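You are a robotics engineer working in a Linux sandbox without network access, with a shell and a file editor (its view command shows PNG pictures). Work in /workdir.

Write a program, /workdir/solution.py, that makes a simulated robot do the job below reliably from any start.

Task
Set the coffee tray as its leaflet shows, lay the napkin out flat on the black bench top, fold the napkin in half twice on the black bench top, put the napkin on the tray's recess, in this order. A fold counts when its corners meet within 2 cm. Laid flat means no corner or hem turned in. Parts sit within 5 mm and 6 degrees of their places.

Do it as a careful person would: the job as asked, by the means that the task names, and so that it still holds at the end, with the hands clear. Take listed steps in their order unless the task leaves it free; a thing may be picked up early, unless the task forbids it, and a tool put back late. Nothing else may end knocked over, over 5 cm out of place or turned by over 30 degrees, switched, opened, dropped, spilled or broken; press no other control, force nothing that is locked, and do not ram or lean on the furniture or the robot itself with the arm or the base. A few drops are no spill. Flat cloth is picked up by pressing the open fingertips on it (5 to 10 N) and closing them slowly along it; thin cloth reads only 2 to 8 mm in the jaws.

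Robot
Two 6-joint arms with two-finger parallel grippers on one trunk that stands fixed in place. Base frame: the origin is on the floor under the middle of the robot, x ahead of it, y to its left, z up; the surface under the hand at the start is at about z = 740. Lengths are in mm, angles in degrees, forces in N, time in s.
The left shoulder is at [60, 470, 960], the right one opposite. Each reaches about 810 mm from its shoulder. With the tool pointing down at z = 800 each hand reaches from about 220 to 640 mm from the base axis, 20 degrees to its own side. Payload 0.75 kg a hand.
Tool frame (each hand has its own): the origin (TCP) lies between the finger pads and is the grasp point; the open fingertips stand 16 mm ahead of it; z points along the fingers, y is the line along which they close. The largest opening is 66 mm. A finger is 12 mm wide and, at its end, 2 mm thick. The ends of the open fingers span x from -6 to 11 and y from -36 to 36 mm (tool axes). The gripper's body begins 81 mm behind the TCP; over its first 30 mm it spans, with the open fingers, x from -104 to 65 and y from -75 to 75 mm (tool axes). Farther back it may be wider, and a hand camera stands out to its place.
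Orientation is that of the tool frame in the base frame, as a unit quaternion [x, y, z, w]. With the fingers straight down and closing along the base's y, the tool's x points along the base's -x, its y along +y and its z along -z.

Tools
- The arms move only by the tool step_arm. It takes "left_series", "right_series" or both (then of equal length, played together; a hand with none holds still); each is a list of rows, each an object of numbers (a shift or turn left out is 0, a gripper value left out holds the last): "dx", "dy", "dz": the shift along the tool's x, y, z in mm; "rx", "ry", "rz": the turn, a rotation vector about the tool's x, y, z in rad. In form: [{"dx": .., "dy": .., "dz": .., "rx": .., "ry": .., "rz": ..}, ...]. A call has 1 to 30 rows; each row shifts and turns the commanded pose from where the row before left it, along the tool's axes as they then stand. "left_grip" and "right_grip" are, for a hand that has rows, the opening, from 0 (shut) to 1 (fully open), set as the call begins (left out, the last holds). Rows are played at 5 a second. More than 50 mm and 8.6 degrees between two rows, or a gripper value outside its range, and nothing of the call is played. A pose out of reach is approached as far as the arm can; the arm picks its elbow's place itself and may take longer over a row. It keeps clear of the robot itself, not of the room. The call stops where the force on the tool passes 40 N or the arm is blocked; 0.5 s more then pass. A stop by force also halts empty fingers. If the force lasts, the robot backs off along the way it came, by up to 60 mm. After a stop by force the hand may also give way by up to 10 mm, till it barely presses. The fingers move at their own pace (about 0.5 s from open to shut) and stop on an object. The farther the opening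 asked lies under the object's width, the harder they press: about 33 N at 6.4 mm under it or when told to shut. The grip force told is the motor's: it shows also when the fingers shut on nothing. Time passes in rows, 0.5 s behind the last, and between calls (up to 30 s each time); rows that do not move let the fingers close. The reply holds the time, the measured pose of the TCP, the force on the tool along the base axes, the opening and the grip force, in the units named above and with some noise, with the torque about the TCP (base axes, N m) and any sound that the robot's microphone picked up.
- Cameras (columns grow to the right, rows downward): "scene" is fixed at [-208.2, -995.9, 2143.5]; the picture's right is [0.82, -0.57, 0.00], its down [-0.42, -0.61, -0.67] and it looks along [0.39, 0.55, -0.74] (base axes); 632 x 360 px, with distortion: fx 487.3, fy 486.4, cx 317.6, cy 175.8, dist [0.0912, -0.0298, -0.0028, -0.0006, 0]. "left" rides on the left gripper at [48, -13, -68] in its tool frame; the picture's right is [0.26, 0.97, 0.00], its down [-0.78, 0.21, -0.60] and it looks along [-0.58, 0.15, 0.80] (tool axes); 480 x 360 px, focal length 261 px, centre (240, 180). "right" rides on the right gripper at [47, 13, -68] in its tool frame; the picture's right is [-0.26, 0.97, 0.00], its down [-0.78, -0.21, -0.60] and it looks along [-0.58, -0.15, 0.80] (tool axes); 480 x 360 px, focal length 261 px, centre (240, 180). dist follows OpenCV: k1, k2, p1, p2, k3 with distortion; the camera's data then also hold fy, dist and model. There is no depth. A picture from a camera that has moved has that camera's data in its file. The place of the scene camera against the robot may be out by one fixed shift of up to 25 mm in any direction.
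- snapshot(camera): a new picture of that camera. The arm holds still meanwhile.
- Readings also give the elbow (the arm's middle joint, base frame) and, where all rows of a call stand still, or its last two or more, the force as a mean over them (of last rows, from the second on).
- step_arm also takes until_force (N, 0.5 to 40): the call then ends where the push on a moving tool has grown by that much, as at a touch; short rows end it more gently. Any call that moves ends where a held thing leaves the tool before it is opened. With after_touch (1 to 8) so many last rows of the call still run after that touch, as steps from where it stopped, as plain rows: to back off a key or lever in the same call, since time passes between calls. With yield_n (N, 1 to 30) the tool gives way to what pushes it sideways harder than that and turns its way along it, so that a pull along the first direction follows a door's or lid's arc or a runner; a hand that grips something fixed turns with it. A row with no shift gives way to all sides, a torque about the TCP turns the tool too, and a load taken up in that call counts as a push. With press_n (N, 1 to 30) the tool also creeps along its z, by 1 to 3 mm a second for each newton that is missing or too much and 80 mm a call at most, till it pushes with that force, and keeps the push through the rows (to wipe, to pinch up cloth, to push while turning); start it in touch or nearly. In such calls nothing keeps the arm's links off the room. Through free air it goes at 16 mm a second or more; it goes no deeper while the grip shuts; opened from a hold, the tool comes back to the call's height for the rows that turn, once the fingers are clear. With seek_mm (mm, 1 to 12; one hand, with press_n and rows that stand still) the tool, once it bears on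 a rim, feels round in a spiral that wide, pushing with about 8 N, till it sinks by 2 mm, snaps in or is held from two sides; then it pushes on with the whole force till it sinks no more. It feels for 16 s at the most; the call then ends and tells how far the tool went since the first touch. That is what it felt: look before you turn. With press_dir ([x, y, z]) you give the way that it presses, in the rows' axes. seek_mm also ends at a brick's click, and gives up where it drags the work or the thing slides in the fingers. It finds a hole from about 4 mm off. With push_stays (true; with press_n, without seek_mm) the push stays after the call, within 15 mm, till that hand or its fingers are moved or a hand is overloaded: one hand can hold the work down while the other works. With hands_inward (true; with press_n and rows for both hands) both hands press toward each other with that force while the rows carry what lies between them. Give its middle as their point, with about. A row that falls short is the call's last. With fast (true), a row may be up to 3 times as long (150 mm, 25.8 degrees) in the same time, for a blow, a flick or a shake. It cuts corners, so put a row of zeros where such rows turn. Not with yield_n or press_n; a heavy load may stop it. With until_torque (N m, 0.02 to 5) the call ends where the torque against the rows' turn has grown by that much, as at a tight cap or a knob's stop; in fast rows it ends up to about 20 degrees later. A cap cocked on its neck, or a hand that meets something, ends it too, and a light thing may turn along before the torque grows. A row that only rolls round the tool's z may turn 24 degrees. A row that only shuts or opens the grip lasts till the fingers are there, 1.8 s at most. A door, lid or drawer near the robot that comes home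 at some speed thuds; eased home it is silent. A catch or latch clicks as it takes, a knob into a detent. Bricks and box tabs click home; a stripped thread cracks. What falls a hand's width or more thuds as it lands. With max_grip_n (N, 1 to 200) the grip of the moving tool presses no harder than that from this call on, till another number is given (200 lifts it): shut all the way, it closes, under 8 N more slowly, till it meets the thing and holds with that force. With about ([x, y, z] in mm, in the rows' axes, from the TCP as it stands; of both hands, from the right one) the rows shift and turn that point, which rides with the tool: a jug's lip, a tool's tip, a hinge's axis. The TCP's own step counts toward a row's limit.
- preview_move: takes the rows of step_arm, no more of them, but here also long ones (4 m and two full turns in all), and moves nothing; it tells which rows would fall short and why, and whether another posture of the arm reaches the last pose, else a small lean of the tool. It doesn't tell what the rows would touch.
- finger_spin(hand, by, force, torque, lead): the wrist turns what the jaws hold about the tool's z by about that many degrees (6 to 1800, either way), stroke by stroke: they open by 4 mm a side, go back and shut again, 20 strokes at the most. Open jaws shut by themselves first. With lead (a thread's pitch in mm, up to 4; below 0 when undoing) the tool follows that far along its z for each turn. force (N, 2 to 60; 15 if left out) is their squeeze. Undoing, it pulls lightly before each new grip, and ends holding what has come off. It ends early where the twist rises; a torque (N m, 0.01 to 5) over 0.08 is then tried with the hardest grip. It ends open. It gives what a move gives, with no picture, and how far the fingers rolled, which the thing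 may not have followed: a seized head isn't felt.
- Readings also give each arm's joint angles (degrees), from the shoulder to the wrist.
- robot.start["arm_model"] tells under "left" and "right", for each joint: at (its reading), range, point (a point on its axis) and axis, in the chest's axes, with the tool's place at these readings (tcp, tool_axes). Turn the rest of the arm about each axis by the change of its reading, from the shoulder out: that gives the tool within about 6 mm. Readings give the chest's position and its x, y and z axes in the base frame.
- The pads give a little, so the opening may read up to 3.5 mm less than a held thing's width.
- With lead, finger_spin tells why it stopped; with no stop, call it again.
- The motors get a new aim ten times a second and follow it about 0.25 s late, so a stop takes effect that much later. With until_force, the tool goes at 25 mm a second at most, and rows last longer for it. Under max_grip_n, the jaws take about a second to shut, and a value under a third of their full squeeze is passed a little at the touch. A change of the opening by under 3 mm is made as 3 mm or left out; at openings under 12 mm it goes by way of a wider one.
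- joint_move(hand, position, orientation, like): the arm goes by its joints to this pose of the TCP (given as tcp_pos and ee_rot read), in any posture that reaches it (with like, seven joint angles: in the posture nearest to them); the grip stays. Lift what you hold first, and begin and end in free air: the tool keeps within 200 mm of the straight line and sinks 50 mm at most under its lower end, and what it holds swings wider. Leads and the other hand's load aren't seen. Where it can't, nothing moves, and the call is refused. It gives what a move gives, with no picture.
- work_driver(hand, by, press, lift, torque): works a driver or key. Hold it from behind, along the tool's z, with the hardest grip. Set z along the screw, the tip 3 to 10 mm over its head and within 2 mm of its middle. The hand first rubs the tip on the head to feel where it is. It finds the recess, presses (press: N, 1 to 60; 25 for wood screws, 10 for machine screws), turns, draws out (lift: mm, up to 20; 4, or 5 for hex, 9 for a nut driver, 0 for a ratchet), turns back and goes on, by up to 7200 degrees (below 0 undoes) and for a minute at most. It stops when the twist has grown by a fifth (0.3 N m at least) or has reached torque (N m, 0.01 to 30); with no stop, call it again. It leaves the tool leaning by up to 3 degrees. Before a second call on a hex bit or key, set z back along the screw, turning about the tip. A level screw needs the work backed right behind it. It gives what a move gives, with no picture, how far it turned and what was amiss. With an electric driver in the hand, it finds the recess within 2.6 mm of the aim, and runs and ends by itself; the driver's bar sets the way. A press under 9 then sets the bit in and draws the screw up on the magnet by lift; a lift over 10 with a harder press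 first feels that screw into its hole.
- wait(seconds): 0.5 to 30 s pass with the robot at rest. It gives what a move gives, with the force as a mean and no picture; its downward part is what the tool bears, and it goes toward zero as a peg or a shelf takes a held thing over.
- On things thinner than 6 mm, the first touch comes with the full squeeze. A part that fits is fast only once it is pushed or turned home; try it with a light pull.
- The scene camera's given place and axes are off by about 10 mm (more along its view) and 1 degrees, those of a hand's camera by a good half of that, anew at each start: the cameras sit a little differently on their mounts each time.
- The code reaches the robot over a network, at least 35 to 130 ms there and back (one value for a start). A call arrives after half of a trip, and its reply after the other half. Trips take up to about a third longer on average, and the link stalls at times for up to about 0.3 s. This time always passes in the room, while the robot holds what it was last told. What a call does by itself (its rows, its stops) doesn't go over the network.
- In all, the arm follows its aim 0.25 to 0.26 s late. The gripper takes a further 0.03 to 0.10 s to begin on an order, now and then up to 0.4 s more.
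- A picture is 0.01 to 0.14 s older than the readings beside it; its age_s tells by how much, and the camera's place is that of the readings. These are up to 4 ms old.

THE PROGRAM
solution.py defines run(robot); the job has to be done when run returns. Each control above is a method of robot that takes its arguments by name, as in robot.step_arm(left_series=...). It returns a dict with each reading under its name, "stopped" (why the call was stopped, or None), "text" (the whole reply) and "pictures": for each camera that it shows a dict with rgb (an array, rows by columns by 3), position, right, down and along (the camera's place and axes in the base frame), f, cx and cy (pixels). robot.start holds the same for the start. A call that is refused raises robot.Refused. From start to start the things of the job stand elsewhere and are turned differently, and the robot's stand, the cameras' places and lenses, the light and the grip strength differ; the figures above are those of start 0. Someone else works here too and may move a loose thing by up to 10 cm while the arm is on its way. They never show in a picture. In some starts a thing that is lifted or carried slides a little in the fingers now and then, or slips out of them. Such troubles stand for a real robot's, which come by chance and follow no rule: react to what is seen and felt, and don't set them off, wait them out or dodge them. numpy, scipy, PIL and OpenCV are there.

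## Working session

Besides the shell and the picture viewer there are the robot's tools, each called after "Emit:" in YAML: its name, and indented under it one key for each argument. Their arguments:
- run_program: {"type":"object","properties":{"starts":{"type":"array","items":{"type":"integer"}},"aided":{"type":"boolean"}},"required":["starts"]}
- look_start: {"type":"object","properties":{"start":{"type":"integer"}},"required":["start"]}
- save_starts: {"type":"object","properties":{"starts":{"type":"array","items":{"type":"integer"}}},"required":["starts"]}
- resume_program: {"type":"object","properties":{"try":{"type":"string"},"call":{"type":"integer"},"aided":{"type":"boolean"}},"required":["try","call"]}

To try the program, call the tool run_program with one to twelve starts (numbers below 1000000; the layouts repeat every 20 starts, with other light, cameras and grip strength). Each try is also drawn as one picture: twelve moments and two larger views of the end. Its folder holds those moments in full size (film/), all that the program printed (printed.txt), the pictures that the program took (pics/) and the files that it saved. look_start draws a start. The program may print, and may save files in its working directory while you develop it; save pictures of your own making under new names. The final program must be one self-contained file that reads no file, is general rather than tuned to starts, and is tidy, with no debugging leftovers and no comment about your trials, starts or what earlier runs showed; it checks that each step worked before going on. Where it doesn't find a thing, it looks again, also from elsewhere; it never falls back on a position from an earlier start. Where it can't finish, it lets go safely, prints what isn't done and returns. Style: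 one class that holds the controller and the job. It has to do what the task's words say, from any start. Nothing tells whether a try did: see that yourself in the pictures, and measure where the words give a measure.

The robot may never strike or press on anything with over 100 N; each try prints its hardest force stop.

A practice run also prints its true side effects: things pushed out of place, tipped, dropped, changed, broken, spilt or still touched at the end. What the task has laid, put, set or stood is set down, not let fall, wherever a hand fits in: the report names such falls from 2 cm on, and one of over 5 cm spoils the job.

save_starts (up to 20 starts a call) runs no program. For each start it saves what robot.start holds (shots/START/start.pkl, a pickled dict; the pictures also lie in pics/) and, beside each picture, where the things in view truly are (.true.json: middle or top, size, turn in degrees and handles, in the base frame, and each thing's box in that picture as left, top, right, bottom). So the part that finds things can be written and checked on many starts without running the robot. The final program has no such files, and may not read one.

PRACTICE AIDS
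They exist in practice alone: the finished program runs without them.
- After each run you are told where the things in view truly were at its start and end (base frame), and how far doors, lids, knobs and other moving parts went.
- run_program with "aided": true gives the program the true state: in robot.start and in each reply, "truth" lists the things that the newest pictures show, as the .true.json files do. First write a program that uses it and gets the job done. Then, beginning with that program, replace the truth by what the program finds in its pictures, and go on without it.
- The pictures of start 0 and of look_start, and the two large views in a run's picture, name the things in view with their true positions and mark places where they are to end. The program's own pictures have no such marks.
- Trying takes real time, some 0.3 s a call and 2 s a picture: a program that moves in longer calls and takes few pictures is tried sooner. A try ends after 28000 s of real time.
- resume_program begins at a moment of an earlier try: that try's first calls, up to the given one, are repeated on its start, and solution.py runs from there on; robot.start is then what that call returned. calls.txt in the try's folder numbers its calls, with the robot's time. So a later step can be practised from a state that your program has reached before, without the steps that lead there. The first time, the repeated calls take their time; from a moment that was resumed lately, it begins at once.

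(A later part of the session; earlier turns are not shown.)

Emit:
run_program:
  starts: [60,61,62,63,64,65,66,67,68,69,70,71]
  aided: true

```text
start 60: the program ran to its end; ended at 2324 s after 1246 calls; force stops 0; side effects: none; picture: runs/117_start60/film.png
truly, at the start (base frame, mm): small water glass middle [610.0, -238.0, 776.0], turned -57.0 degrees; brass candle dish middle [504.0, -238.0, 746.0], turned -80.0 degrees; mini pumpkin middle [724.0, -266.0, 763.0], turned -94.0 degrees; red sugar pot middle [415.0, -242.0, 759.0], turned -90.0 degrees; little cream jug middle [333.0, -235.0, 766.0], turned -163.0 degrees; little saucer middle [381.0, -321.0, 748.0], turned -96.0 degrees; green coffee cup middle [298.0, -318.0, 765.0], turned -84.0 degrees; wooden sugar lid middle [482.0, -319.0, 753.0], turned -84.0 degrees; night light candle middle [590.0, -313.0, 751.0], turned -112.0 degrees; napkin middle [500.0, 206.0, 757.0], its own corners [[496.0, 313.0, 742.0], [490.0, 222.0, 740.0], [450.0, 119.0, 741.0], [461.0, 116.0, 743.0]], 21% lying open; black bench top top [545.0, 33.0, 740.0], turned 90.0 degrees; tray's recess top [391.0, -72.0, 748.0], turned -90.0 degrees; oak coffee tray middle [460.0, -72.0, 749.0], turned -90.0 degrees; pin frog middle [315.0, -435.0, 750.0], turned -90.0 degrees; raffia spool middle [395.0, -435.0, 754.0], turned -90.0 degrees; stem tape middle [475.0, -435.0, 749.0], turned -90.0 degrees
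truly, at the end (base frame, mm): small water glass middle [595.0, 1.0, 784.0], turned -19.0 degrees; brass candle dish middle [593.0, -72.0, 754.0], turned -74.0 degrees; mini pumpkin middle [594.0, -145.0, 771.0], turned -90.0 degrees; red sugar pot middle [521.0, 0.0, 767.0], turned -59.0 degrees; little cream jug middle [523.0, -71.0, 774.0], turned -89.0 degrees; little saucer middle [521.0, -145.0, 756.0], turned -65.0 degrees; green coffee cup middle [522.0, -153.0, 778.0], turned -89.0 degrees; wooden sugar lid middle [520.0, 0.0, 792.0], turned -71.0 degrees; night light candle middle [592.0, -72.0, 763.0], turned -82.0 degrees; napkin middle [409.0, 216.0, 742.0], its own corners [[264.0, 358.0, 748.0], [542.0, 350.0, 741.0], [547.0, 73.0, 741.0], [291.0, 72.0, 741.0]], 93% lying open; black bench top top [545.0, 33.0, 740.0], turned 90.0 degrees; tray's recess top [391.0, -72.0, 748.0], turned -90.0 degrees; pin frog middle [315.0, -435.0, 750.0], turned -90.0 degrees; raffia spool middle [395.0, -435.0, 754.0], turned -90.0 degrees; brown box right front ear middle [317.0, -592.0, 741.0], turned to -0.0 degrees (shut 90.0, open 0.0); brown box inner wall middle [430.0, -532.0, 741.0], turned to -0.0 degrees (shut 90.0, open 0.0)
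truly, parts that move: brown box right front ear turns from 90 (shut) to 0 (open) degrees: -0 at the start, -0 to -0 on the way, -0 at the end; brown box inner wall turns from 90 (shut) to 0 (open) degrees: -0 at the start, -0 to -0 on the way, -0 at the end
Stopped: cut
Not done: laying the napkin flat, folding the napkin, putting the napkin on the recess.

start 61: the program ran to its end; ended at 2311 s after 1195 calls; force stops 0; side effects: none; picture: runs/117_start61/film.png
truly, at the start (base frame, mm): small water glass middle [689.0, -274.0, 776.0], turned 18.0 degrees; brass candle dish middle [511.0, -238.0, 746.0], turned -103.0 degrees; mini pumpkin middle [604.0, -284.0, 763.0], turned -176.0 degrees; red sugar pot middle [408.0, -232.0, 759.0], turned -177.0 degrees; little cream jug middle [331.0, -224.0, 766.0], turned -93.0 degrees; little saucer middle [389.0, -319.0, 748.0], turned 1.0 degrees; green coffee cup middle [307.0, -320.0, 765.0], turned -90.0 degrees; wooden sugar lid middle [465.0, -320.0, 753.0], turned -90.0 degrees; night light candle middle [530.0, -308.0, 751.0], turned -99.0 degrees; napkin middle [443.0, 202.0, 761.0], its own corners [[493.0, 308.0, 741.0], [439.0, 227.0, 741.0], [358.0, 118.0, 741.0], [485.0, 200.0, 760.0]], 23% lying open; black bench top top [545.0, 33.0, 740.0], turned 90.0 degrees; tray's recess top [391.0, -72.0, 748.0], turned -90.0 degrees; oak coffee tray middle [460.0, -72.0, 749.0], turned -90.0 degrees; pin frog middle [315.0, -435.0, 750.0], turned -90.0 degrees; raffia spool middle [395.0, -435.0, 754.0], turned -90.0 degrees; stem tape middle [475.0, -435.0, 749.0], turned -90.0 degrees
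truly, at the end (base frame, mm): small water glass middle [585.0, -1.0, 784.0], turned 42.0 degrees; brass candle dish middle [585.0, -72.0, 754.0], turned -79.0 degrees; mini pumpkin middle [583.0, -146.0, 771.0], turned -162.0 degrees; red sugar pot middle [511.0, -1.0, 767.0], turned 106.0 degrees; little cream jug middle [513.0, -74.0, 774.0], turned -88.0 degrees; little saucer middle [513.0, -146.0, 756.0], turned 32.0 degrees; green coffee cup middle [514.0, -154.0, 778.0], turned -88.0 degrees; wooden sugar lid middle [511.0, -1.0, 792.0], turned -47.0 degrees; night light candle middle [584.0, -72.0, 763.0], turned -75.0 degrees; napkin middle [420.0, 218.0, 749.0], its own corners [[401.0, 410.0, 743.0], [513.0, 184.0, 758.0], [293.0, 51.0, 748.0], [492.0, 200.0, 741.0]], 38% lying open; black bench top top [545.0, 33.0, 740.0], turned 90.0 degrees; tray's recess top [383.0, -75.0, 748.0], turned -90.0 degrees; pin frog middle [315.0, -435.0, 750.0], turned -90.0 degrees; raffia spool middle [395.0, -435.0, 754.0], turned -90.0 degrees; brown box right front ear middle [317.0, -592.0, 741.0], turned to -0.0 degrees (shut 90.0, open 0.0); brown box inner wall middle [430.0, -532.0, 741.0], turned to -0.0 degrees (shut 90.0, open 0.0)
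truly, parts that move: brown box right front ear turns from 90 (shut) to 0 (open) degrees: -0 at the start, -0 to -0 on the way, -0 at the end; brown box inner wall turns from 90 (shut) to 0 (open) degrees: -0 at the start, -0 to -0 on the way, -0 at the end
Stopped: cut
Not done: laying the napkin flat, folding the napkin, putting the napkin on the recess.

start 62: the program ran to its end; ended at 1223 s after 658 calls; force stops 0; side effects: none; picture: runs/117_start62/film.png
truly, at the start (base frame, mm): small water glass middle [723.0, -265.0, 776.0], turned 140.0 degrees; brass candle dish middle [681.0, -425.0, 746.0], turned 75.0 degrees; mini pumpkin middle [696.0, -350.0, 763.0], turned 99.0 degrees; red sugar pot middle [354.0, -461.0, 759.0], turned -77.0 degrees; little cream jug middle [536.0, -343.0, 766.0], turned 96.0 degrees; little saucer middle [430.0, -359.0, 748.0], turned 71.0 degrees; green coffee cup middle [300.0, -361.0, 765.0], turned -79.0 degrees; wooden sugar lid middle [494.0, -455.0, 753.0], turned -147.0 degrees; night light candle middle [602.0, -407.0, 751.0], turned 108.0 degrees; napkin middle [416.0, 140.0, 760.0], its own corners [[466.0, 237.0, 741.0], [413.0, 145.0, 741.0], [336.0, 71.0, 741.0], [308.0, 143.0, 741.0]], 22% lying open; black bench top top [545.0, -67.0, 740.0], turned 90.0 degrees; tray's recess top [391.0, -172.0, 748.0], turned -90.0 degrees; raffia spool middle [395.0, -535.0, 754.0], turned -90.0 degrees; pin frog middle [315.0, -535.0, 750.0], turned -90.0 degrees; stem tape middle [475.0, -535.0, 749.0], turned -90.0 degrees; oak coffee tray middle [460.0, -172.0, 749.0], turned -90.0 degrees
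truly, at the end (base frame, mm): small water glass middle [591.0, -100.0, 784.0], turned 152.0 degrees; brass candle dish middle [592.0, -173.0, 754.0], turned 38.0 degrees; mini pumpkin middle [593.0, -245.0, 771.0], turned 125.0 degrees; red sugar pot middle [522.0, -100.0, 767.0], turned 14.0 degrees; little cream jug middle [519.0, -174.0, 774.0], turned -90.0 degrees; little saucer middle [521.0, -245.0, 756.0], turned 95.0 degrees; green coffee cup middle [521.0, -254.0, 778.0], turned -89.0 degrees; wooden sugar lid middle [521.0, -99.0, 792.0], turned -130.0 degrees; night light candle middle [592.0, -173.0, 763.0], turned 180.0 degrees; napkin middle [393.0, -174.0, 750.0], its own corners [[462.0, -101.0, 750.0], [457.0, -100.0, 749.0], [460.0, -110.0, 757.0], [463.0, -102.0, 751.0]], 26% lying open; tray's recess top [390.0, -172.0, 748.0], turned -90.0 degrees; pin frog middle [315.0, -535.0, 750.0], turned -90.0 degrees; raffia spool middle [395.0, -535.0, 754.0], turned -90.0 degrees; stem tape middle [475.0, -535.0, 749.0], turned -90.0 degrees; brown box inner wall middle [430.0, -632.0, 741.0], turned to -0.0 degrees (shut 90.0, open 0.0); brown box right front ear middle [317.0, -692.0, 741.0], turned to -0.0 degrees (shut 90.0, open 0.0)
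truly, parts that move: brown box inner wall turns from 90 (shut) to 0 (open) degrees: -0 at the start, -0 to -0 on the way, -0 at the end; brown box wall top turns from 90 (shut) to 0 (open) degrees: -0 at the start, -0 to -0 on the way, -0 at the end; brown box right front ear turns from 90 (shut) to 0 (open) degrees: -0 at the start, -0 to -0 on the way, -0 at the end
The tray is set, and the folded napkin lies on its recess.

start 63: the program ran to its end; ended at 2328 s after 1260 calls; force stops 0; side effects: none; picture: runs/117_start63/film.png
truly, at the start (base frame, mm): small water glass middle [720.0, -286.0, 776.0], turned -63.0 degrees; brass candle dish middle [595.0, -343.0, 746.0], turned 164.0 degrees; mini pumpkin middle [755.0, -382.0, 763.0], turned -146.0 degrees; red sugar pot middle [467.0, -345.0, 759.0], turned -162.0 degrees; little cream jug middle [367.0, -344.0, 766.0], turned -61.0 degrees; little saucer middle [387.0, -420.0, 748.0], turned -90.0 degrees; green coffee cup middle [287.0, -413.0, 765.0], turned -95.0 degrees; wooden sugar lid middle [465.0, -420.0, 753.0], turned -90.0 degrees; night light candle middle [578.0, -421.0, 751.0], turned 58.0 degrees; napkin middle [404.0, 101.0, 757.0], its own corners [[471.0, 205.0, 748.0], [407.0, 130.0, 741.0], [288.0, 36.0, 741.0], [438.0, 72.0, 760.0]], 24% lying open; black bench top top [545.0, -67.0, 740.0], turned 90.0 degrees; tray's recess top [391.0, -172.0, 748.0], turned -90.0 degrees; oak coffee tray middle [460.0, -172.0, 749.0], turned -90.0 degrees; raffia spool middle [395.0, -535.0, 754.0], turned -90.0 degrees; pin frog middle [315.0, -535.0, 750.0], turned -90.0 degrees; stem tape middle [475.0, -535.0, 749.0], turned -90.0 degrees
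truly, at the end (base frame, mm): small water glass middle [595.0, -98.0, 784.0], turned -62.0 degrees; brass candle dish middle [594.0, -172.0, 754.0], turned 164.0 degrees; mini pumpkin middle [596.0, -245.0, 771.0], turned 162.0 degrees; red sugar pot middle [523.0, -100.0, 767.0], turned 168.0 degrees; little cream jug middle [522.0, -172.0, 774.0], turned -91.0 degrees; little saucer middle [522.0, -245.0, 756.0], turned -60.0 degrees; green coffee cup middle [522.0, -253.0, 778.0], turned -90.0 degrees; wooden sugar lid middle [523.0, -100.0, 792.0], turned -84.0 degrees; night light candle middle [593.0, -172.0, 763.0], turned 112.0 degrees; napkin middle [361.0, 291.0, 745.0], its own corners [[430.0, 360.0, 745.0], [438.0, 353.0, 749.0], [422.0, 353.0, 744.0], [439.0, 324.0, 756.0]], 26% lying open; tray's recess top [391.0, -172.0, 748.0], turned -90.0 degrees; pin frog middle [315.0, -535.0, 750.0], turned -90.0 degrees; raffia spool middle [395.0, -535.0, 754.0], turned -90.0 degrees; stem tape middle [475.0, -535.0, 749.0], turned -90.0 degrees; brown box inner wall middle [430.0, -632.0, 741.0], turned to -0.0 degrees (shut 90.0, open 0.0); brown box right front ear middle [317.0, -692.0, 741.0], turned to -0.0 degrees (shut 90.0, open 0.0)
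truly, parts that move: brown box inner wall turns from 90 (shut) to 0 (open) degrees: -0 at the start, -0 to -0 on the way, -0 at the end; brown box wall top turns from 90 (shut) to 0 (open) degrees: -0 at the start, -0 to -0 on the way, -0 at the end; brown box right front ear turns from 90 (shut) to 0 (open) degrees: -0 at the start, -0 to -0 on the way, -0 at the end
Stopped: cut
Not done: laying the napkin flat, folding the napkin, putting the napkin on the recess.

start 64: the program ran to its end; ended at 895 s after 472 calls; force stops 0; side effects: none; picture: runs/117_start64/film.png
truly, at the start (base frame, mm): small water glass middle [683.0, -231.0, 776.0], turned 0.0 degrees; brass candle dish middle [420.0, -242.0, 746.0], turned -72.0 degrees; mini pumpkin middle [682.0, -312.0, 763.0], turned -70.0 degrees; red sugar pot middle [596.0, -243.0, 759.0], turned 176.0 degrees; little cream jug middle [295.0, -237.0, 766.0], turned -77.0 degrees; little saucer middle [389.0, -357.0, 748.0], turned -179.0 degrees; green coffee cup middle [300.0, -314.0, 765.0], turned -94.0 degrees; wooden sugar lid middle [507.0, -251.0, 753.0], turned -83.0 degrees; night light candle middle [527.0, -329.0, 751.0], turned -95.0 degrees; napkin middle [486.0, 177.0, 761.0], its own corners [[517.0, 292.0, 745.0], [486.0, 199.0, 741.0], [412.0, 49.0, 741.0], [525.0, 214.0, 771.0]], 26% lying open; black bench top top [545.0, 33.0, 740.0], turned 90.0 degrees; tray's recess top [391.0, -72.0, 748.0], turned -90.0 degrees; stem tape middle [475.0, -435.0, 749.0], turned -90.0 degrees; raffia spool middle [395.0, -435.0, 754.0], turned -90.0 degrees; votive middle [555.0, -430.0, 753.0], turned -90.0 degrees; pin frog middle [315.0, -435.0, 750.0], turned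 -90.0 degrees
truly, at the end (base frame, mm): small water glass middle [593.0, 1.0, 784.0], turned 1.0 degrees; little cream jug middle [523.0, -72.0, 774.0], turned -89.0 degrees; little saucer middle [522.0, -145.0, 756.0], turned 151.0 degrees; green coffee cup middle [522.0, -154.0, 778.0], turned -89.0 degrees; napkin middle [392.0, -70.0, 753.0], its own corners [[451.0, 2.0, 749.0], [449.0, -4.0, 750.0], [450.0, 1.0, 754.0], [450.0, 0.0, 755.0]], 22% lying open; pin frog middle [315.0, -435.0, 750.0], turned -90.0 degrees; raffia spool middle [395.0, -435.0, 754.0], turned -90.0 degrees; brown box right front ear middle [317.0, -592.0, 741.0], turned to -0.0 degrees (shut 90.0, open 0.0); brown box inner wall middle [430.0, -532.0, 741.0], turned to -0.0 degrees (shut 90.0, open 0.0); stem tape middle [475.0, -435.0, 749.0], turned -90.0 degrees; brown box wall top middle [430.0, -561.0, 741.0], turned to -0.0 degrees (shut 90.0, open 0.0); brown box front wall middle [430.0, -591.0, 741.0], turned to -0.0 degrees (shut 90.0, open 0.0); brown box right side middle [317.0, -699.0, 741.0], turned to -0.0 degrees (shut 90.0, open 0.0); votive middle [555.0, -430.0, 753.0], turned -90.0 degrees; brown box middle [430.0, -699.0, 741.0], turned -180.0 degrees; brown box left front ear middle [543.0, -592.0, 741.0], turned to -0.0 degrees (shut 90.0, open 0.0)
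truly, parts that move: brown box right front ear turns from 90 (shut) to 0 (open) degrees: -0 at the start, -0 to -0 on the way, -0 at the end; brown box inner wall turns from 90 (shut) to 0 (open) degrees: -0 at the start, -0 to -0 on the way, -0 at the end; brown box wall top turns from 90 (shut) to 0 (open) degrees: -0 at the start, -0 to -0 on the way, -0 at the end; brown box front wall turns from 90 (shut) to 0 (open) degrees: -0 at the start, -0 to -0 on the way, -0 at the end; brown box right side turns from 90 (shut) to 0 (open) degrees: -0 at the start, -0 to -0 on the way, -0 at the end; brown box left front ear turns from 90 (shut) to 0 (open) degrees: -0 at the start, -0 to -0 on the way, -0 at the end
The tray is set, and the folded napkin lies on its recess.

start 65: the program ran to its end; ended at 2228 s after 1161 calls; force stops 0; side effects: none; picture: runs/117_start65/film.png
truly, at the start (base frame, mm): small water glass middle [592.0, -371.0, 776.0], turned -83.0 degrees; brass candle dish middle [503.0, -337.0, 746.0], turned -104.0 degrees; mini pumpkin middle [707.0, -294.0, 763.0], turned 153.0 degrees; red sugar pot middle [420.0, -341.0, 759.0], turned -178.0 degrees; little cream jug middle [336.0, -332.0, 766.0], turned -57.0 degrees; little saucer middle [422.0, -421.0, 748.0], turned -30.0 degrees; green coffee cup middle [322.0, -438.0, 765.0], turned -36.0 degrees; wooden sugar lid middle [747.0, -380.0, 753.0], turned -152.0 degrees; night light candle middle [532.0, -440.0, 751.0], turned 93.0 degrees; napkin middle [428.0, 58.0, 759.0], its own corners [[449.0, 180.0, 742.0], [434.0, 80.0, 741.0], [342.0, -50.0, 741.0], [469.0, 58.0, 751.0]], 22% lying open; black bench top top [545.0, -67.0, 740.0], turned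 90.0 degrees; tray's recess top [391.0, -172.0, 748.0], turned -90.0 degrees; raffia spool middle [395.0, -535.0, 754.0], turned -90.0 degrees; pin frog middle [315.0, -535.0, 750.0], turned -90.0 degrees; stem tape middle [475.0, -535.0, 749.0], turned -90.0 degrees; oak coffee tray middle [460.0, -172.0, 749.0], turned -90.0 degrees
truly, at the end (base frame, mm): small water glass middle [592.0, -98.0, 784.0], turned -60.0 degrees; brass candle dish middle [595.0, -170.0, 754.0], turned -85.0 degrees; mini pumpkin middle [594.0, -243.0, 771.0], turned 163.0 degrees; red sugar pot middle [523.0, -97.0, 767.0], turned 177.0 degrees; little cream jug middle [523.0, -171.0, 774.0], turned -89.0 degrees; little saucer middle [522.0, -243.0, 756.0], turned 6.0 degrees; green coffee cup middle [522.0, -251.0, 778.0], turned -90.0 degrees; wooden sugar lid middle [523.0, -98.0, 792.0], turned -146.0 degrees; night light candle middle [594.0, -171.0, 763.0], turned 147.0 degrees; napkin middle [470.0, 137.0, 742.0], its own corners [[598.0, 302.0, 746.0], [625.0, 10.0, 741.0], [335.0, -23.0, 741.0], [313.0, 262.0, 746.0]], 96% lying open; black bench top top [545.0, -67.0, 740.0], turned 90.0 degrees; tray's recess top [391.0, -172.0, 748.0], turned -90.0 degrees; pin frog middle [315.0, -535.0, 750.0], turned -90.0 degrees; raffia spool middle [395.0, -535.0, 754.0], turned -90.0 degrees; stem tape middle [475.0, -535.0, 749.0], turned -90.0 degrees; brown box inner wall middle [430.0, -632.0, 741.0], turned to -0.0 degrees (shut 90.0, open 0.0)
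truly, parts that move: brown box inner wall turns from 90 (shut) to 0 (open) degrees: -0 at the start, -0 to -0 on the way, -0 at the end
Stopped: cut
Not done: folding the napkin, putting the napkin on the recess.

start 66: the program ran to its end; ended at 2203 s after 1196 calls; force stops 0; side effects: none; picture: runs/117_start66/film.png
truly, at the start (base frame, mm): small water glass middle [548.0, -233.0, 776.0], turned -114.0 degrees; brass candle dish middle [656.0, -239.0, 746.0], turned 157.0 degrees; mini pumpkin middle [730.0, -250.0, 763.0], turned -97.0 degrees; red sugar pot middle [460.0, -245.0, 759.0], turned 172.0 degrees; little cream jug middle [291.0, -229.0, 766.0], turned -66.0 degrees; little saucer middle [441.0, -350.0, 748.0], turned 59.0 degrees; green coffee cup middle [289.0, -347.0, 765.0], turned -51.0 degrees; wooden sugar lid middle [369.0, -231.0, 753.0], turned 95.0 degrees; night light candle middle [563.0, -305.0, 751.0], turned -78.0 degrees; napkin middle [435.0, 245.0, 759.0], its own corners [[498.0, 324.0, 748.0], [430.0, 254.0, 741.0], [379.0, 155.0, 741.0], [449.0, 191.0, 750.0]], 19% lying open; black bench top top [545.0, 33.0, 740.0], turned 90.0 degrees; tray's recess top [391.0, -72.0, 748.0], turned -90.0 degrees; oak coffee tray middle [460.0, -72.0, 749.0], turned -90.0 degrees; raffia spool middle [395.0, -435.0, 754.0], turned -90.0 degrees; pin frog middle [315.0, -435.0, 750.0], turned -90.0 degrees; stem tape middle [475.0, -435.0, 749.0], turned -90.0 degrees
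truly, at the end (base frame, mm): small water glass middle [590.0, 1.0, 784.0], turned -168.0 degrees; brass candle dish middle [588.0, -74.0, 754.0], turned 157.0 degrees; mini pumpkin middle [590.0, -146.0, 771.0], turned -19.0 degrees; red sugar pot middle [518.0, 0.0, 767.0], turned 178.0 degrees; little cream jug middle [517.0, -75.0, 774.0], turned -91.0 degrees; little saucer middle [520.0, -146.0, 756.0], turned 71.0 degrees; green coffee cup middle [518.0, -155.0, 778.0], turned -88.0 degrees; wooden sugar lid middle [518.0, -1.0, 792.0], turned 137.0 degrees; night light candle middle [589.0, -73.0, 763.0], turned -54.0 degrees; napkin middle [456.0, 265.0, 742.0], its own corners [[310.0, 403.0, 748.0], [312.0, 118.0, 744.0], [587.0, 130.0, 756.0], [593.0, 402.0, 742.0]], 96% lying open; black bench top top [545.0, 33.0, 740.0], turned 90.0 degrees; tray's recess top [388.0, -74.0, 748.0], turned -90.0 degrees; pin frog middle [315.0, -435.0, 750.0], turned -90.0 degrees; raffia spool middle [395.0, -435.0, 754.0], turned -90.0 degrees; brown box right front ear middle [317.0, -592.0, 741.0], turned to -0.0 degrees (shut 90.0, open 0.0); brown box inner wall middle [430.0, -532.0, 741.0], turned to -0.0 degrees (shut 90.0, open 0.0)
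truly, parts that move: brown box right front ear turns from 90 (shut) to 0 (open) degrees: -0 at the start, -0 to -0 on the way, -0 at the end; brown box inner wall turns from 90 (shut) to 0 (open) degrees: -0 at the start, -0 to -0 on the way, -0 at the end
Stopped: cut
Not done: laying the napkin flat, folding the napkin, putting the napkin on the recess.

start 67: the program ran to its end; ended at 2174 s after 1141 calls; force stops 0; side effects: none; picture: runs/117_start67/film.png
truly, at the start (base frame, mm): small water glass middle [581.0, -346.0, 776.0], turned -99.0 degrees; brass candle dish middle [508.0, -340.0, 746.0], turned -91.0 degrees; mini pumpkin middle [552.0, -435.0, 763.0], turned -37.0 degrees; red sugar pot middle [428.0, -341.0, 759.0], turned -105.0 degrees; little cream jug middle [346.0, -338.0, 766.0], turned 2.0 degrees; little saucer middle [395.0, -426.0, 748.0], turned -90.0 degrees; green coffee cup middle [302.0, -416.0, 765.0], turned -82.0 degrees; wooden sugar lid middle [465.0, -420.0, 753.0], turned -90.0 degrees; night light candle middle [730.0, -271.0, 751.0], turned -150.0 degrees; napkin middle [502.0, 84.0, 755.0], its own corners [[531.0, 180.0, 741.0], [486.0, 103.0, 740.0], [418.0, 3.0, 741.0], [510.0, 64.0, 776.0]], 23% lying open; black bench top top [545.0, -67.0, 740.0], turned 90.0 degrees; tray's recess top [391.0, -172.0, 748.0], turned -90.0 degrees; oak coffee tray middle [460.0, -172.0, 749.0], turned -90.0 degrees; raffia spool middle [395.0, -535.0, 754.0], turned -90.0 degrees; pin frog middle [315.0, -535.0, 750.0], turned -90.0 degrees; stem tape middle [475.0, -535.0, 749.0], turned -90.0 degrees
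truly, at the end (base frame, mm): small water glass middle [593.0, -101.0, 784.0], turned -81.0 degrees; brass candle dish middle [594.0, -172.0, 754.0], turned -67.0 degrees; red sugar pot middle [522.0, -100.0, 767.0], turned -104.0 degrees; little cream jug middle [523.0, -171.0, 774.0], turned -92.0 degrees; little saucer middle [521.0, -246.0, 756.0], turned -61.0 degrees; green coffee cup middle [523.0, -253.0, 778.0], turned -88.0 degrees; wooden sugar lid middle [522.0, -99.0, 792.0], turned -90.0 degrees; night light candle middle [593.0, -172.0, 763.0], turned -84.0 degrees; napkin middle [397.0, 186.0, 744.0], its own corners [[278.0, 20.0, 741.0], [567.0, 77.0, 742.0], [472.0, 355.0, 743.0], [279.0, 303.0, 750.0]], 81% lying open; tray's recess top [391.0, -172.0, 748.0], turned -90.0 degrees; pin frog middle [315.0, -535.0, 750.0], turned -90.0 degrees; raffia spool middle [395.0, -535.0, 754.0], turned -90.0 degrees; stem tape middle [475.0, -535.0, 749.0], turned -90.0 degrees; brown box inner wall middle [430.0, -632.0, 741.0], turned to -0.0 degrees (shut 90.0, open 0.0); brown box right front ear middle [317.0, -692.0, 741.0], turned to -0.0 degrees (shut 90.0, open 0.0); brown box wall top middle [430.0, -661.0, 741.0], turned to -0.0 degrees (shut 90.0, open 0.0)
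truly, parts that move: brown box inner wall turns from 90 (shut) to 0 (open) degrees: -0 at the start, -0 to -0 on the way, -0 at the end; brown box right front ear turns from 90 (shut) to 0 (open) degrees: -0 at the start, -0 to -0 on the way, -0 at the end; brown box wall top turns from 90 (shut) to 0 (open) degrees: -0 at the start, -0 to -0 on the way, -0 at the end
Stopped: cut
Not done: laying the napkin flat, folding the napkin, putting the napkin on the recess.

start 68: the program ran to its end; ended at 2201 s after 1172 calls; force stops 0; side effects: none; picture: runs/117_start68/film.png
truly, at the start (base frame, mm): small water glass middle [686.0, -182.0, 776.0], turned 91.0 degrees; brass candle dish middle [517.0, -239.0, 746.0], turned -94.0 degrees; mini pumpkin middle [610.0, -271.0, 763.0], turned -153.0 degrees; red sugar pot middle [415.0, -235.0, 759.0], turned -70.0 degrees; little cream jug middle [308.0, -240.0, 766.0], turned -98.0 degrees; little saucer middle [387.0, -320.0, 748.0], turned -90.0 degrees; green coffee cup middle [289.0, -317.0, 765.0], turned -165.0 degrees; wooden sugar lid middle [465.0, -320.0, 753.0], turned -90.0 degrees; night light candle middle [537.0, -301.0, 751.0], turned -84.0 degrees; napkin middle [415.0, 225.0, 760.0], its own corners [[468.0, 327.0, 741.0], [405.0, 249.0, 741.0], [287.0, 175.0, 741.0], [370.0, 192.0, 754.0]], 21% lying open; black bench top top [545.0, 33.0, 740.0], turned 90.0 degrees; tray's recess top [391.0, -72.0, 748.0], turned -90.0 degrees; oak coffee tray middle [460.0, -72.0, 749.0], turned -90.0 degrees; raffia spool middle [395.0, -435.0, 754.0], turned -90.0 degrees; pin frog middle [315.0, -435.0, 750.0], turned -90.0 degrees; stem tape middle [475.0, -435.0, 749.0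], turned -90.0 degrees
truly, at the end (base frame, mm): small water glass middle [594.0, 3.0, 784.0], turned 109.0 degrees; brass candle dish middle [593.0, -72.0, 754.0], turned -83.0 degrees; mini pumpkin middle [592.0, -145.0, 771.0], turned -126.0 degrees; red sugar pot middle [521.0, 0.0, 767.0], turned -83.0 degrees; little cream jug middle [522.0, -72.0, 774.0], turned -89.0 degrees; little saucer middle [524.0, -143.0, 756.0], turned -72.0 degrees; green coffee cup middle [523.0, -152.0, 778.0], turned -89.0 degrees; wooden sugar lid middle [522.0, 0.0, 792.0], turned -84.0 degrees; night light candle middle [593.0, -73.0, 763.0], turned -60.0 degrees; napkin middle [375.0, 227.0, 747.0], its own corners [[424.0, 162.0, 771.0], [429.0, 145.0, 741.0], [412.0, 130.0, 746.0], [412.0, 180.0, 743.0]], 26% lying open; black bench top top [545.0, 33.0, 740.0], turned 90.0 degrees; tray's recess top [391.0, -72.0, 748.0], turned -90.0 degrees; pin frog middle [315.0, -435.0, 750.0], turned -90.0 degrees; raffia spool middle [395.0, -435.0, 754.0], turned -90.0 degrees; brown box right front ear middle [317.0, -592.0, 741.0], turned to -0.0 degrees (shut 90.0, open 0.0); brown box inner wall middle [430.0, -532.0, 741.0], turned to -0.0 degrees (shut 90.0, open 0.0)
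truly, parts that move: brown box right front ear turns from 90 (shut) to 0 (open) degrees: -0 at the start, -0 to -0 on the way, -0 at the end; brown box inner wall turns from 90 (shut) to 0 (open) degrees: -0 at the start, -0 to -0 on the way, -0 at the end
Stopped: cut
Not done: laying the napkin flat, folding the napkin, putting the napkin on the recess.

start 69: the program ran to its end; ended at 1077 s after 559 calls; force stops 0; side effects: none; picture: runs/117_start69/film.png
truly, at the start (base frame, mm): small water glass middle [655.0, -232.0, 776.0], turned 85.0 degrees; brass candle dish middle [545.0, -262.0, 746.0], turned -76.0 degrees; mini pumpkin middle [637.0, -310.0, 763.0], turned 86.0 degrees; red sugar pot middle [436.0, -243.0, 759.0], turned -80.0 degrees; little cream jug middle [318.0, -225.0, 766.0], turned 0.0 degrees; little saucer middle [377.0, -318.0, 748.0], turned -89.0 degrees; green coffee cup middle [287.0, -314.0, 765.0], turned 41.0 degrees; wooden sugar lid middle [466.0, -325.0, 753.0], turned -92.0 degrees; night light candle middle [563.0, -327.0, 751.0], turned 88.0 degrees; napkin middle [432.0, 214.0, 758.0], its own corners [[474.0, 328.0, 741.0], [439.0, 239.0, 741.0], [337.0, 124.0, 741.0], [447.0, 203.0, 775.0]], 22% lying open; black bench top top [545.0, 33.0, 740.0], turned 90.0 degrees; tray's recess top [391.0, -72.0, 748.0], turned -90.0 degrees; brown box right back ear middle [317.0, -807.0, 741.0], turned to 0.0 degrees (shut 90.0, open 0.0); brown box right side middle [317.0, -699.0, 741.0], turned to -0.0 degrees (shut 90.0, open 0.0); brown box back wall middle [430.0, -808.0, 741.0], turned to -0.0 degrees (shut 90.0, open 0.0); brown box right lid wing middle [328.0, -914.0, 741.0], turned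 to 0.0 degrees (shut 90.0, open 0.0)
truly, at the end (base frame, mm): small water glass middle [594.0, -1.0, 784.0], turned 67.0 degrees; brass candle dish middle [593.0, -73.0, 754.0], turned -22.0 degrees; mini pumpkin middle [592.0, -146.0, 771.0], turned 89.0 degrees; red sugar pot middle [522.0, 1.0, 767.0], turned -58.0 degrees; little cream jug middle [523.0, -72.0, 774.0], turned -89.0 degrees; little saucer middle [523.0, -145.0, 756.0], turned -59.0 degrees; green coffee cup middle [523.0, -153.0, 778.0], turned -91.0 degrees; wooden sugar lid middle [522.0, 2.0, 792.0], turned 95.0 degrees; night light candle middle [593.0, -73.0, 763.0], turned 119.0 degrees; napkin middle [389.0, -72.0, 756.0], its own corners [[448.0, 4.0, 749.0], [449.0, -9.0, 755.0], [453.0, -5.0, 749.0], [455.0, -14.0, 750.0]], 21% lying open; black bench top top [545.0, 33.0, 740.0], turned 90.0 degrees; tray's recess top [391.0, -72.0, 748.0], turned -90.0 degrees; pin frog middle [315.0, -435.0, 750.0], turned -90.0 degrees; raffia spool middle [395.0, -435.0, 754.0], turned -90.0 degrees; brown box right front ear middle [317.0, -592.0, 741.0], turned to -0.0 degrees (shut 90.0, open 0.0); brown box inner wall middle [430.0, -532.0, 741.0], turned to -0.0 degrees (shut 90.0, open 0.0)
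truly, parts that move: brown box right back ear turns from 90 (shut) to 0 (open) degrees: 0 at the start, 0 to 0 on the way, 0 at the end; brown box right side turns from 90 (shut) to 0 (open) degrees: -0 at the start, -0 to -0 on the way, -0 at the end; brown box back wall turns from 90 (shut) to 0 (open) degrees: -0 at the start, -0 to -0 on the way, -0 at the end; brown box right lid wing turns from 90 (shut) to 0 (open) degrees: 0 at the start, 0 to 0 on the way, 0 at the end; brown box right front ear turns from 90 (shut) to 0 (open) degrees: -0 at the start, -0 to -0 on the way, -0 at the end; brown box inner wall turns from 90 (shut) to 0 (open) degrees: -0 at the start, -0 to -0 on the way, -0 at the end
The tray is set, and the folded napkin lies on its recess.

start 70: the program ran to its end; ended at 2200 s after 1201 calls; force stops 0; side effects: none; picture: runs/117_start70/film.png
truly, at the start (base frame, mm): small water glass middle [726.0, -261.0, 776.0], turned -103.0 degrees; brass candle dish middle [540.0, -346.0, 746.0], turned -90.0 degrees; mini pumpkin middle [742.0, -385.0, 763.0], turned 83.0 degrees; red sugar pot middle [421.0, -348.0, 759.0], turned -93.0 degrees; little cream jug middle [354.0, -337.0, 766.0], turned -94.0 degrees; little saucer middle [385.0, -422.0, 748.0], turned -94.0 degrees; green coffee cup middle [301.0, -411.0, 765.0], turned -91.0 degrees; wooden sugar lid middle [522.0, -416.0, 753.0], turned -91.0 degrees; night light candle middle [668.0, -339.0, 751.0], turned -65.0 degrees; napkin middle [469.0, 91.0, 759.0], its own corners [[500.0, 200.0, 741.0], [495.0, 104.0, 741.0], [382.0, -4.0, 741.0], [414.0, 21.0, 744.0]], 22% lying open; black bench top top [545.0, -67.0, 740.0], turned 90.0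 degrees; tray's recess top [391.0, -172.0, 748.0], turned -90.0 degrees; raffia spool middle [395.0, -535.0, 754.0], turned -90.0 degrees; pin frog middle [315.0, -535.0, 750.0], turned -90.0 degrees; stem tape middle [475.0, -535.0, 749.0], turned -90.0 degrees; votive middle [555.0, -530.0, 753.0], turned -90.0 degrees
truly, at the end (base frame, mm): small water glass middle [593.0, -100.0, 784.0], turned -103.0 degrees; brass candle dish middle [594.0, -173.0, 754.0], turned -90.0 degrees; mini pumpkin middle [595.0, -246.0, 771.0], turned 90.0 degrees; red sugar pot middle [521.0, -101.0, 767.0], turned -92.0 degrees; little cream jug middle [524.0, -171.0, 774.0], turned -90.0 degrees; little saucer middle [521.0, -246.0, 756.0], turned -59.0 degrees; green coffee cup middle [521.0, -255.0, 778.0], turned -88.0 degrees; wooden sugar lid middle [521.0, -101.0, 792.0], turned -92.0 degrees; night light candle middle [594.0, -175.0, 763.0], turned -17.0 degrees; napkin middle [408.0, 161.0, 742.0], its own corners [[265.0, 13.0, 741.0], [279.0, 284.0, 758.0], [546.0, 316.0, 747.0], [559.0, 24.0, 741.0]], 94% lying open; black bench top top [545.0, -67.0, 740.0], turned 90.0 degrees; tray's recess top [391.0, -173.0, 748.0], turned -90.0 degrees; pin frog middle [315.0, -535.0, 750.0], turned -90.0 degrees; raffia spool middle [395.0, -535.0, 754.0], turned -90.0 degrees; stem tape middle [475.0, -535.0, 749.0], turned -90.0 degrees; brown box inner wall middle [430.0, -632.0, 741.0], turned to -0.0 degrees (shut 90.0, open 0.0)
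truly, parts that move: brown box inner wall turns from 90 (shut) to 0 (open) degrees: -0 at the start, -0 to -0 on the way, -0 at the end
Stopped: cut
Not done: laying the napkin flat, folding the napkin, putting the napkin on the recess.

start 71: the program ran to its end; ended at 913 s after 468 calls; force stops 0; side effects: none; picture: runs/117_start71/film.png
truly, at the start (base frame, mm): small water glass middle [676.0, -197.0, 776.0], turned -16.0 degrees; brass candle dish middle [748.0, -299.0, 746.0], turned 82.0 degrees; mini pumpkin middle [646.0, -283.0, 763.0], turned 15.0 degrees; red sugar pot middle [425.0, -241.0, 759.0], turned -103.0 degrees; little cream jug middle [337.0, -238.0, 766.0], turned -3.0 degrees; little saucer middle [387.0, -320.0, 748.0], turned -90.0 degrees; green coffee cup middle [307.0, -320.0, 765.0], turned -90.0 degrees; wooden sugar lid middle [466.0, -327.0, 753.0], turned -95.0 degrees; night light candle middle [532.0, -295.0, 751.0], turned 102.0 degrees; napkin middle [461.0, 221.0, 756.0], its own corners [[462.0, 345.0, 745.0], [453.0, 248.0, 741.0], [408.0, 118.0, 741.0], [457.0, 208.0, 758.0]], 23% lying open; black bench top top [545.0, 33.0, 740.0], turned 90.0 degrees; tray's recess top [391.0, -72.0, 748.0], turned -90.0 degrees; raffia spool middle [395.0, -435.0, 754.0], turned -90.0 degrees; pin frog middle [315.0, -435.0, 750.0], turned -90.0 degrees; stem tape middle [475.0, -435.0, 749.0], turned -90.0 degrees; oak coffee tray middle [460.0, -72.0, 749.0], turned -90.0 degrees
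truly, at the end (base frame, mm): mini pumpkin middle [593.0, -146.0, 771.0], turned 55.0 degrees; red sugar pot middle [521.0, 1.0, 767.0], turned -91.0 degrees; little cream jug middle [521.0, -73.0, 774.0], turned -89.0 degrees; little saucer middle [523.0, -144.0, 756.0], turned -54.0 degrees; green coffee cup middle [523.0, -152.0, 778.0], turned -88.0 degrees; napkin middle [389.0, -68.0, 755.0], its own corners [[445.0, 9.0, 749.0], [439.0, 6.0, 753.0], [455.0, 1.0, 749.0], [439.0, 5.0, 750.0]], 22% lying open; black bench top top [545.0, 33.0, 740.0], turned 90.0 degrees; tray's recess top [391.0, -72.0, 748.0], turned -90.0 degrees; pin frog middle [315.0, -435.0, 750.0], turned -90.0 degrees; raffia spool middle [395.0, -435.0, 754.0], turned -90.0 degrees; brown box right front ear middle [317.0, -592.0, 741.0], turned to -0.0 degrees (shut 90.0, open 0.0); brown box inner wall middle [430.0, -532.0, 741.0], turned to -0.0 degrees (shut 90.0, open 0.0); stem tape middle [475.0, -435.0, 749.0], turned -90.0 degrees; brown box wall top middle [430.0, -561.0, 741.0], turned to -0.0 degrees (shut 90.0, open 0.0); brown box front wall middle [430.0, -591.0, 741.0], turned to -0.0 degrees (shut 90.0, open 0.0); brown box right side middle [317.0, -699.0, 741.0], turned to -0.0 degrees (shut 90.0, open 0.0)
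truly, parts that move: brown box right front ear turns from 90 (shut) to 0 (open) degrees: -0 at the start, -0 to -0 on the way, -0 at the end; brown box inner wall turns from 90 (shut) to 0 (open) degrees: -0 at the start, -0 to -0 on the way, -0 at the end; brown box wall top turns from 90 (shut) to 0 (open) degrees: -0 at the start, -0 to -0 on the way, -0 at the end; brown box front wall turns from 90 (shut) to 0 (open) degrees: -0 at the start, -0 to -0 on the way, -0 at the end; brown box right side turns from 90 (shut) to 0 (open) degrees: -0 at the start, -0 to -0 on the way, -0 at the end; brown box left front ear turns from 90 (shut) to 0 (open) degrees: -0 at the start, -0 to -0 on the way, -0 at the end
The tray is set, and the folded napkin lies on its recess.
```

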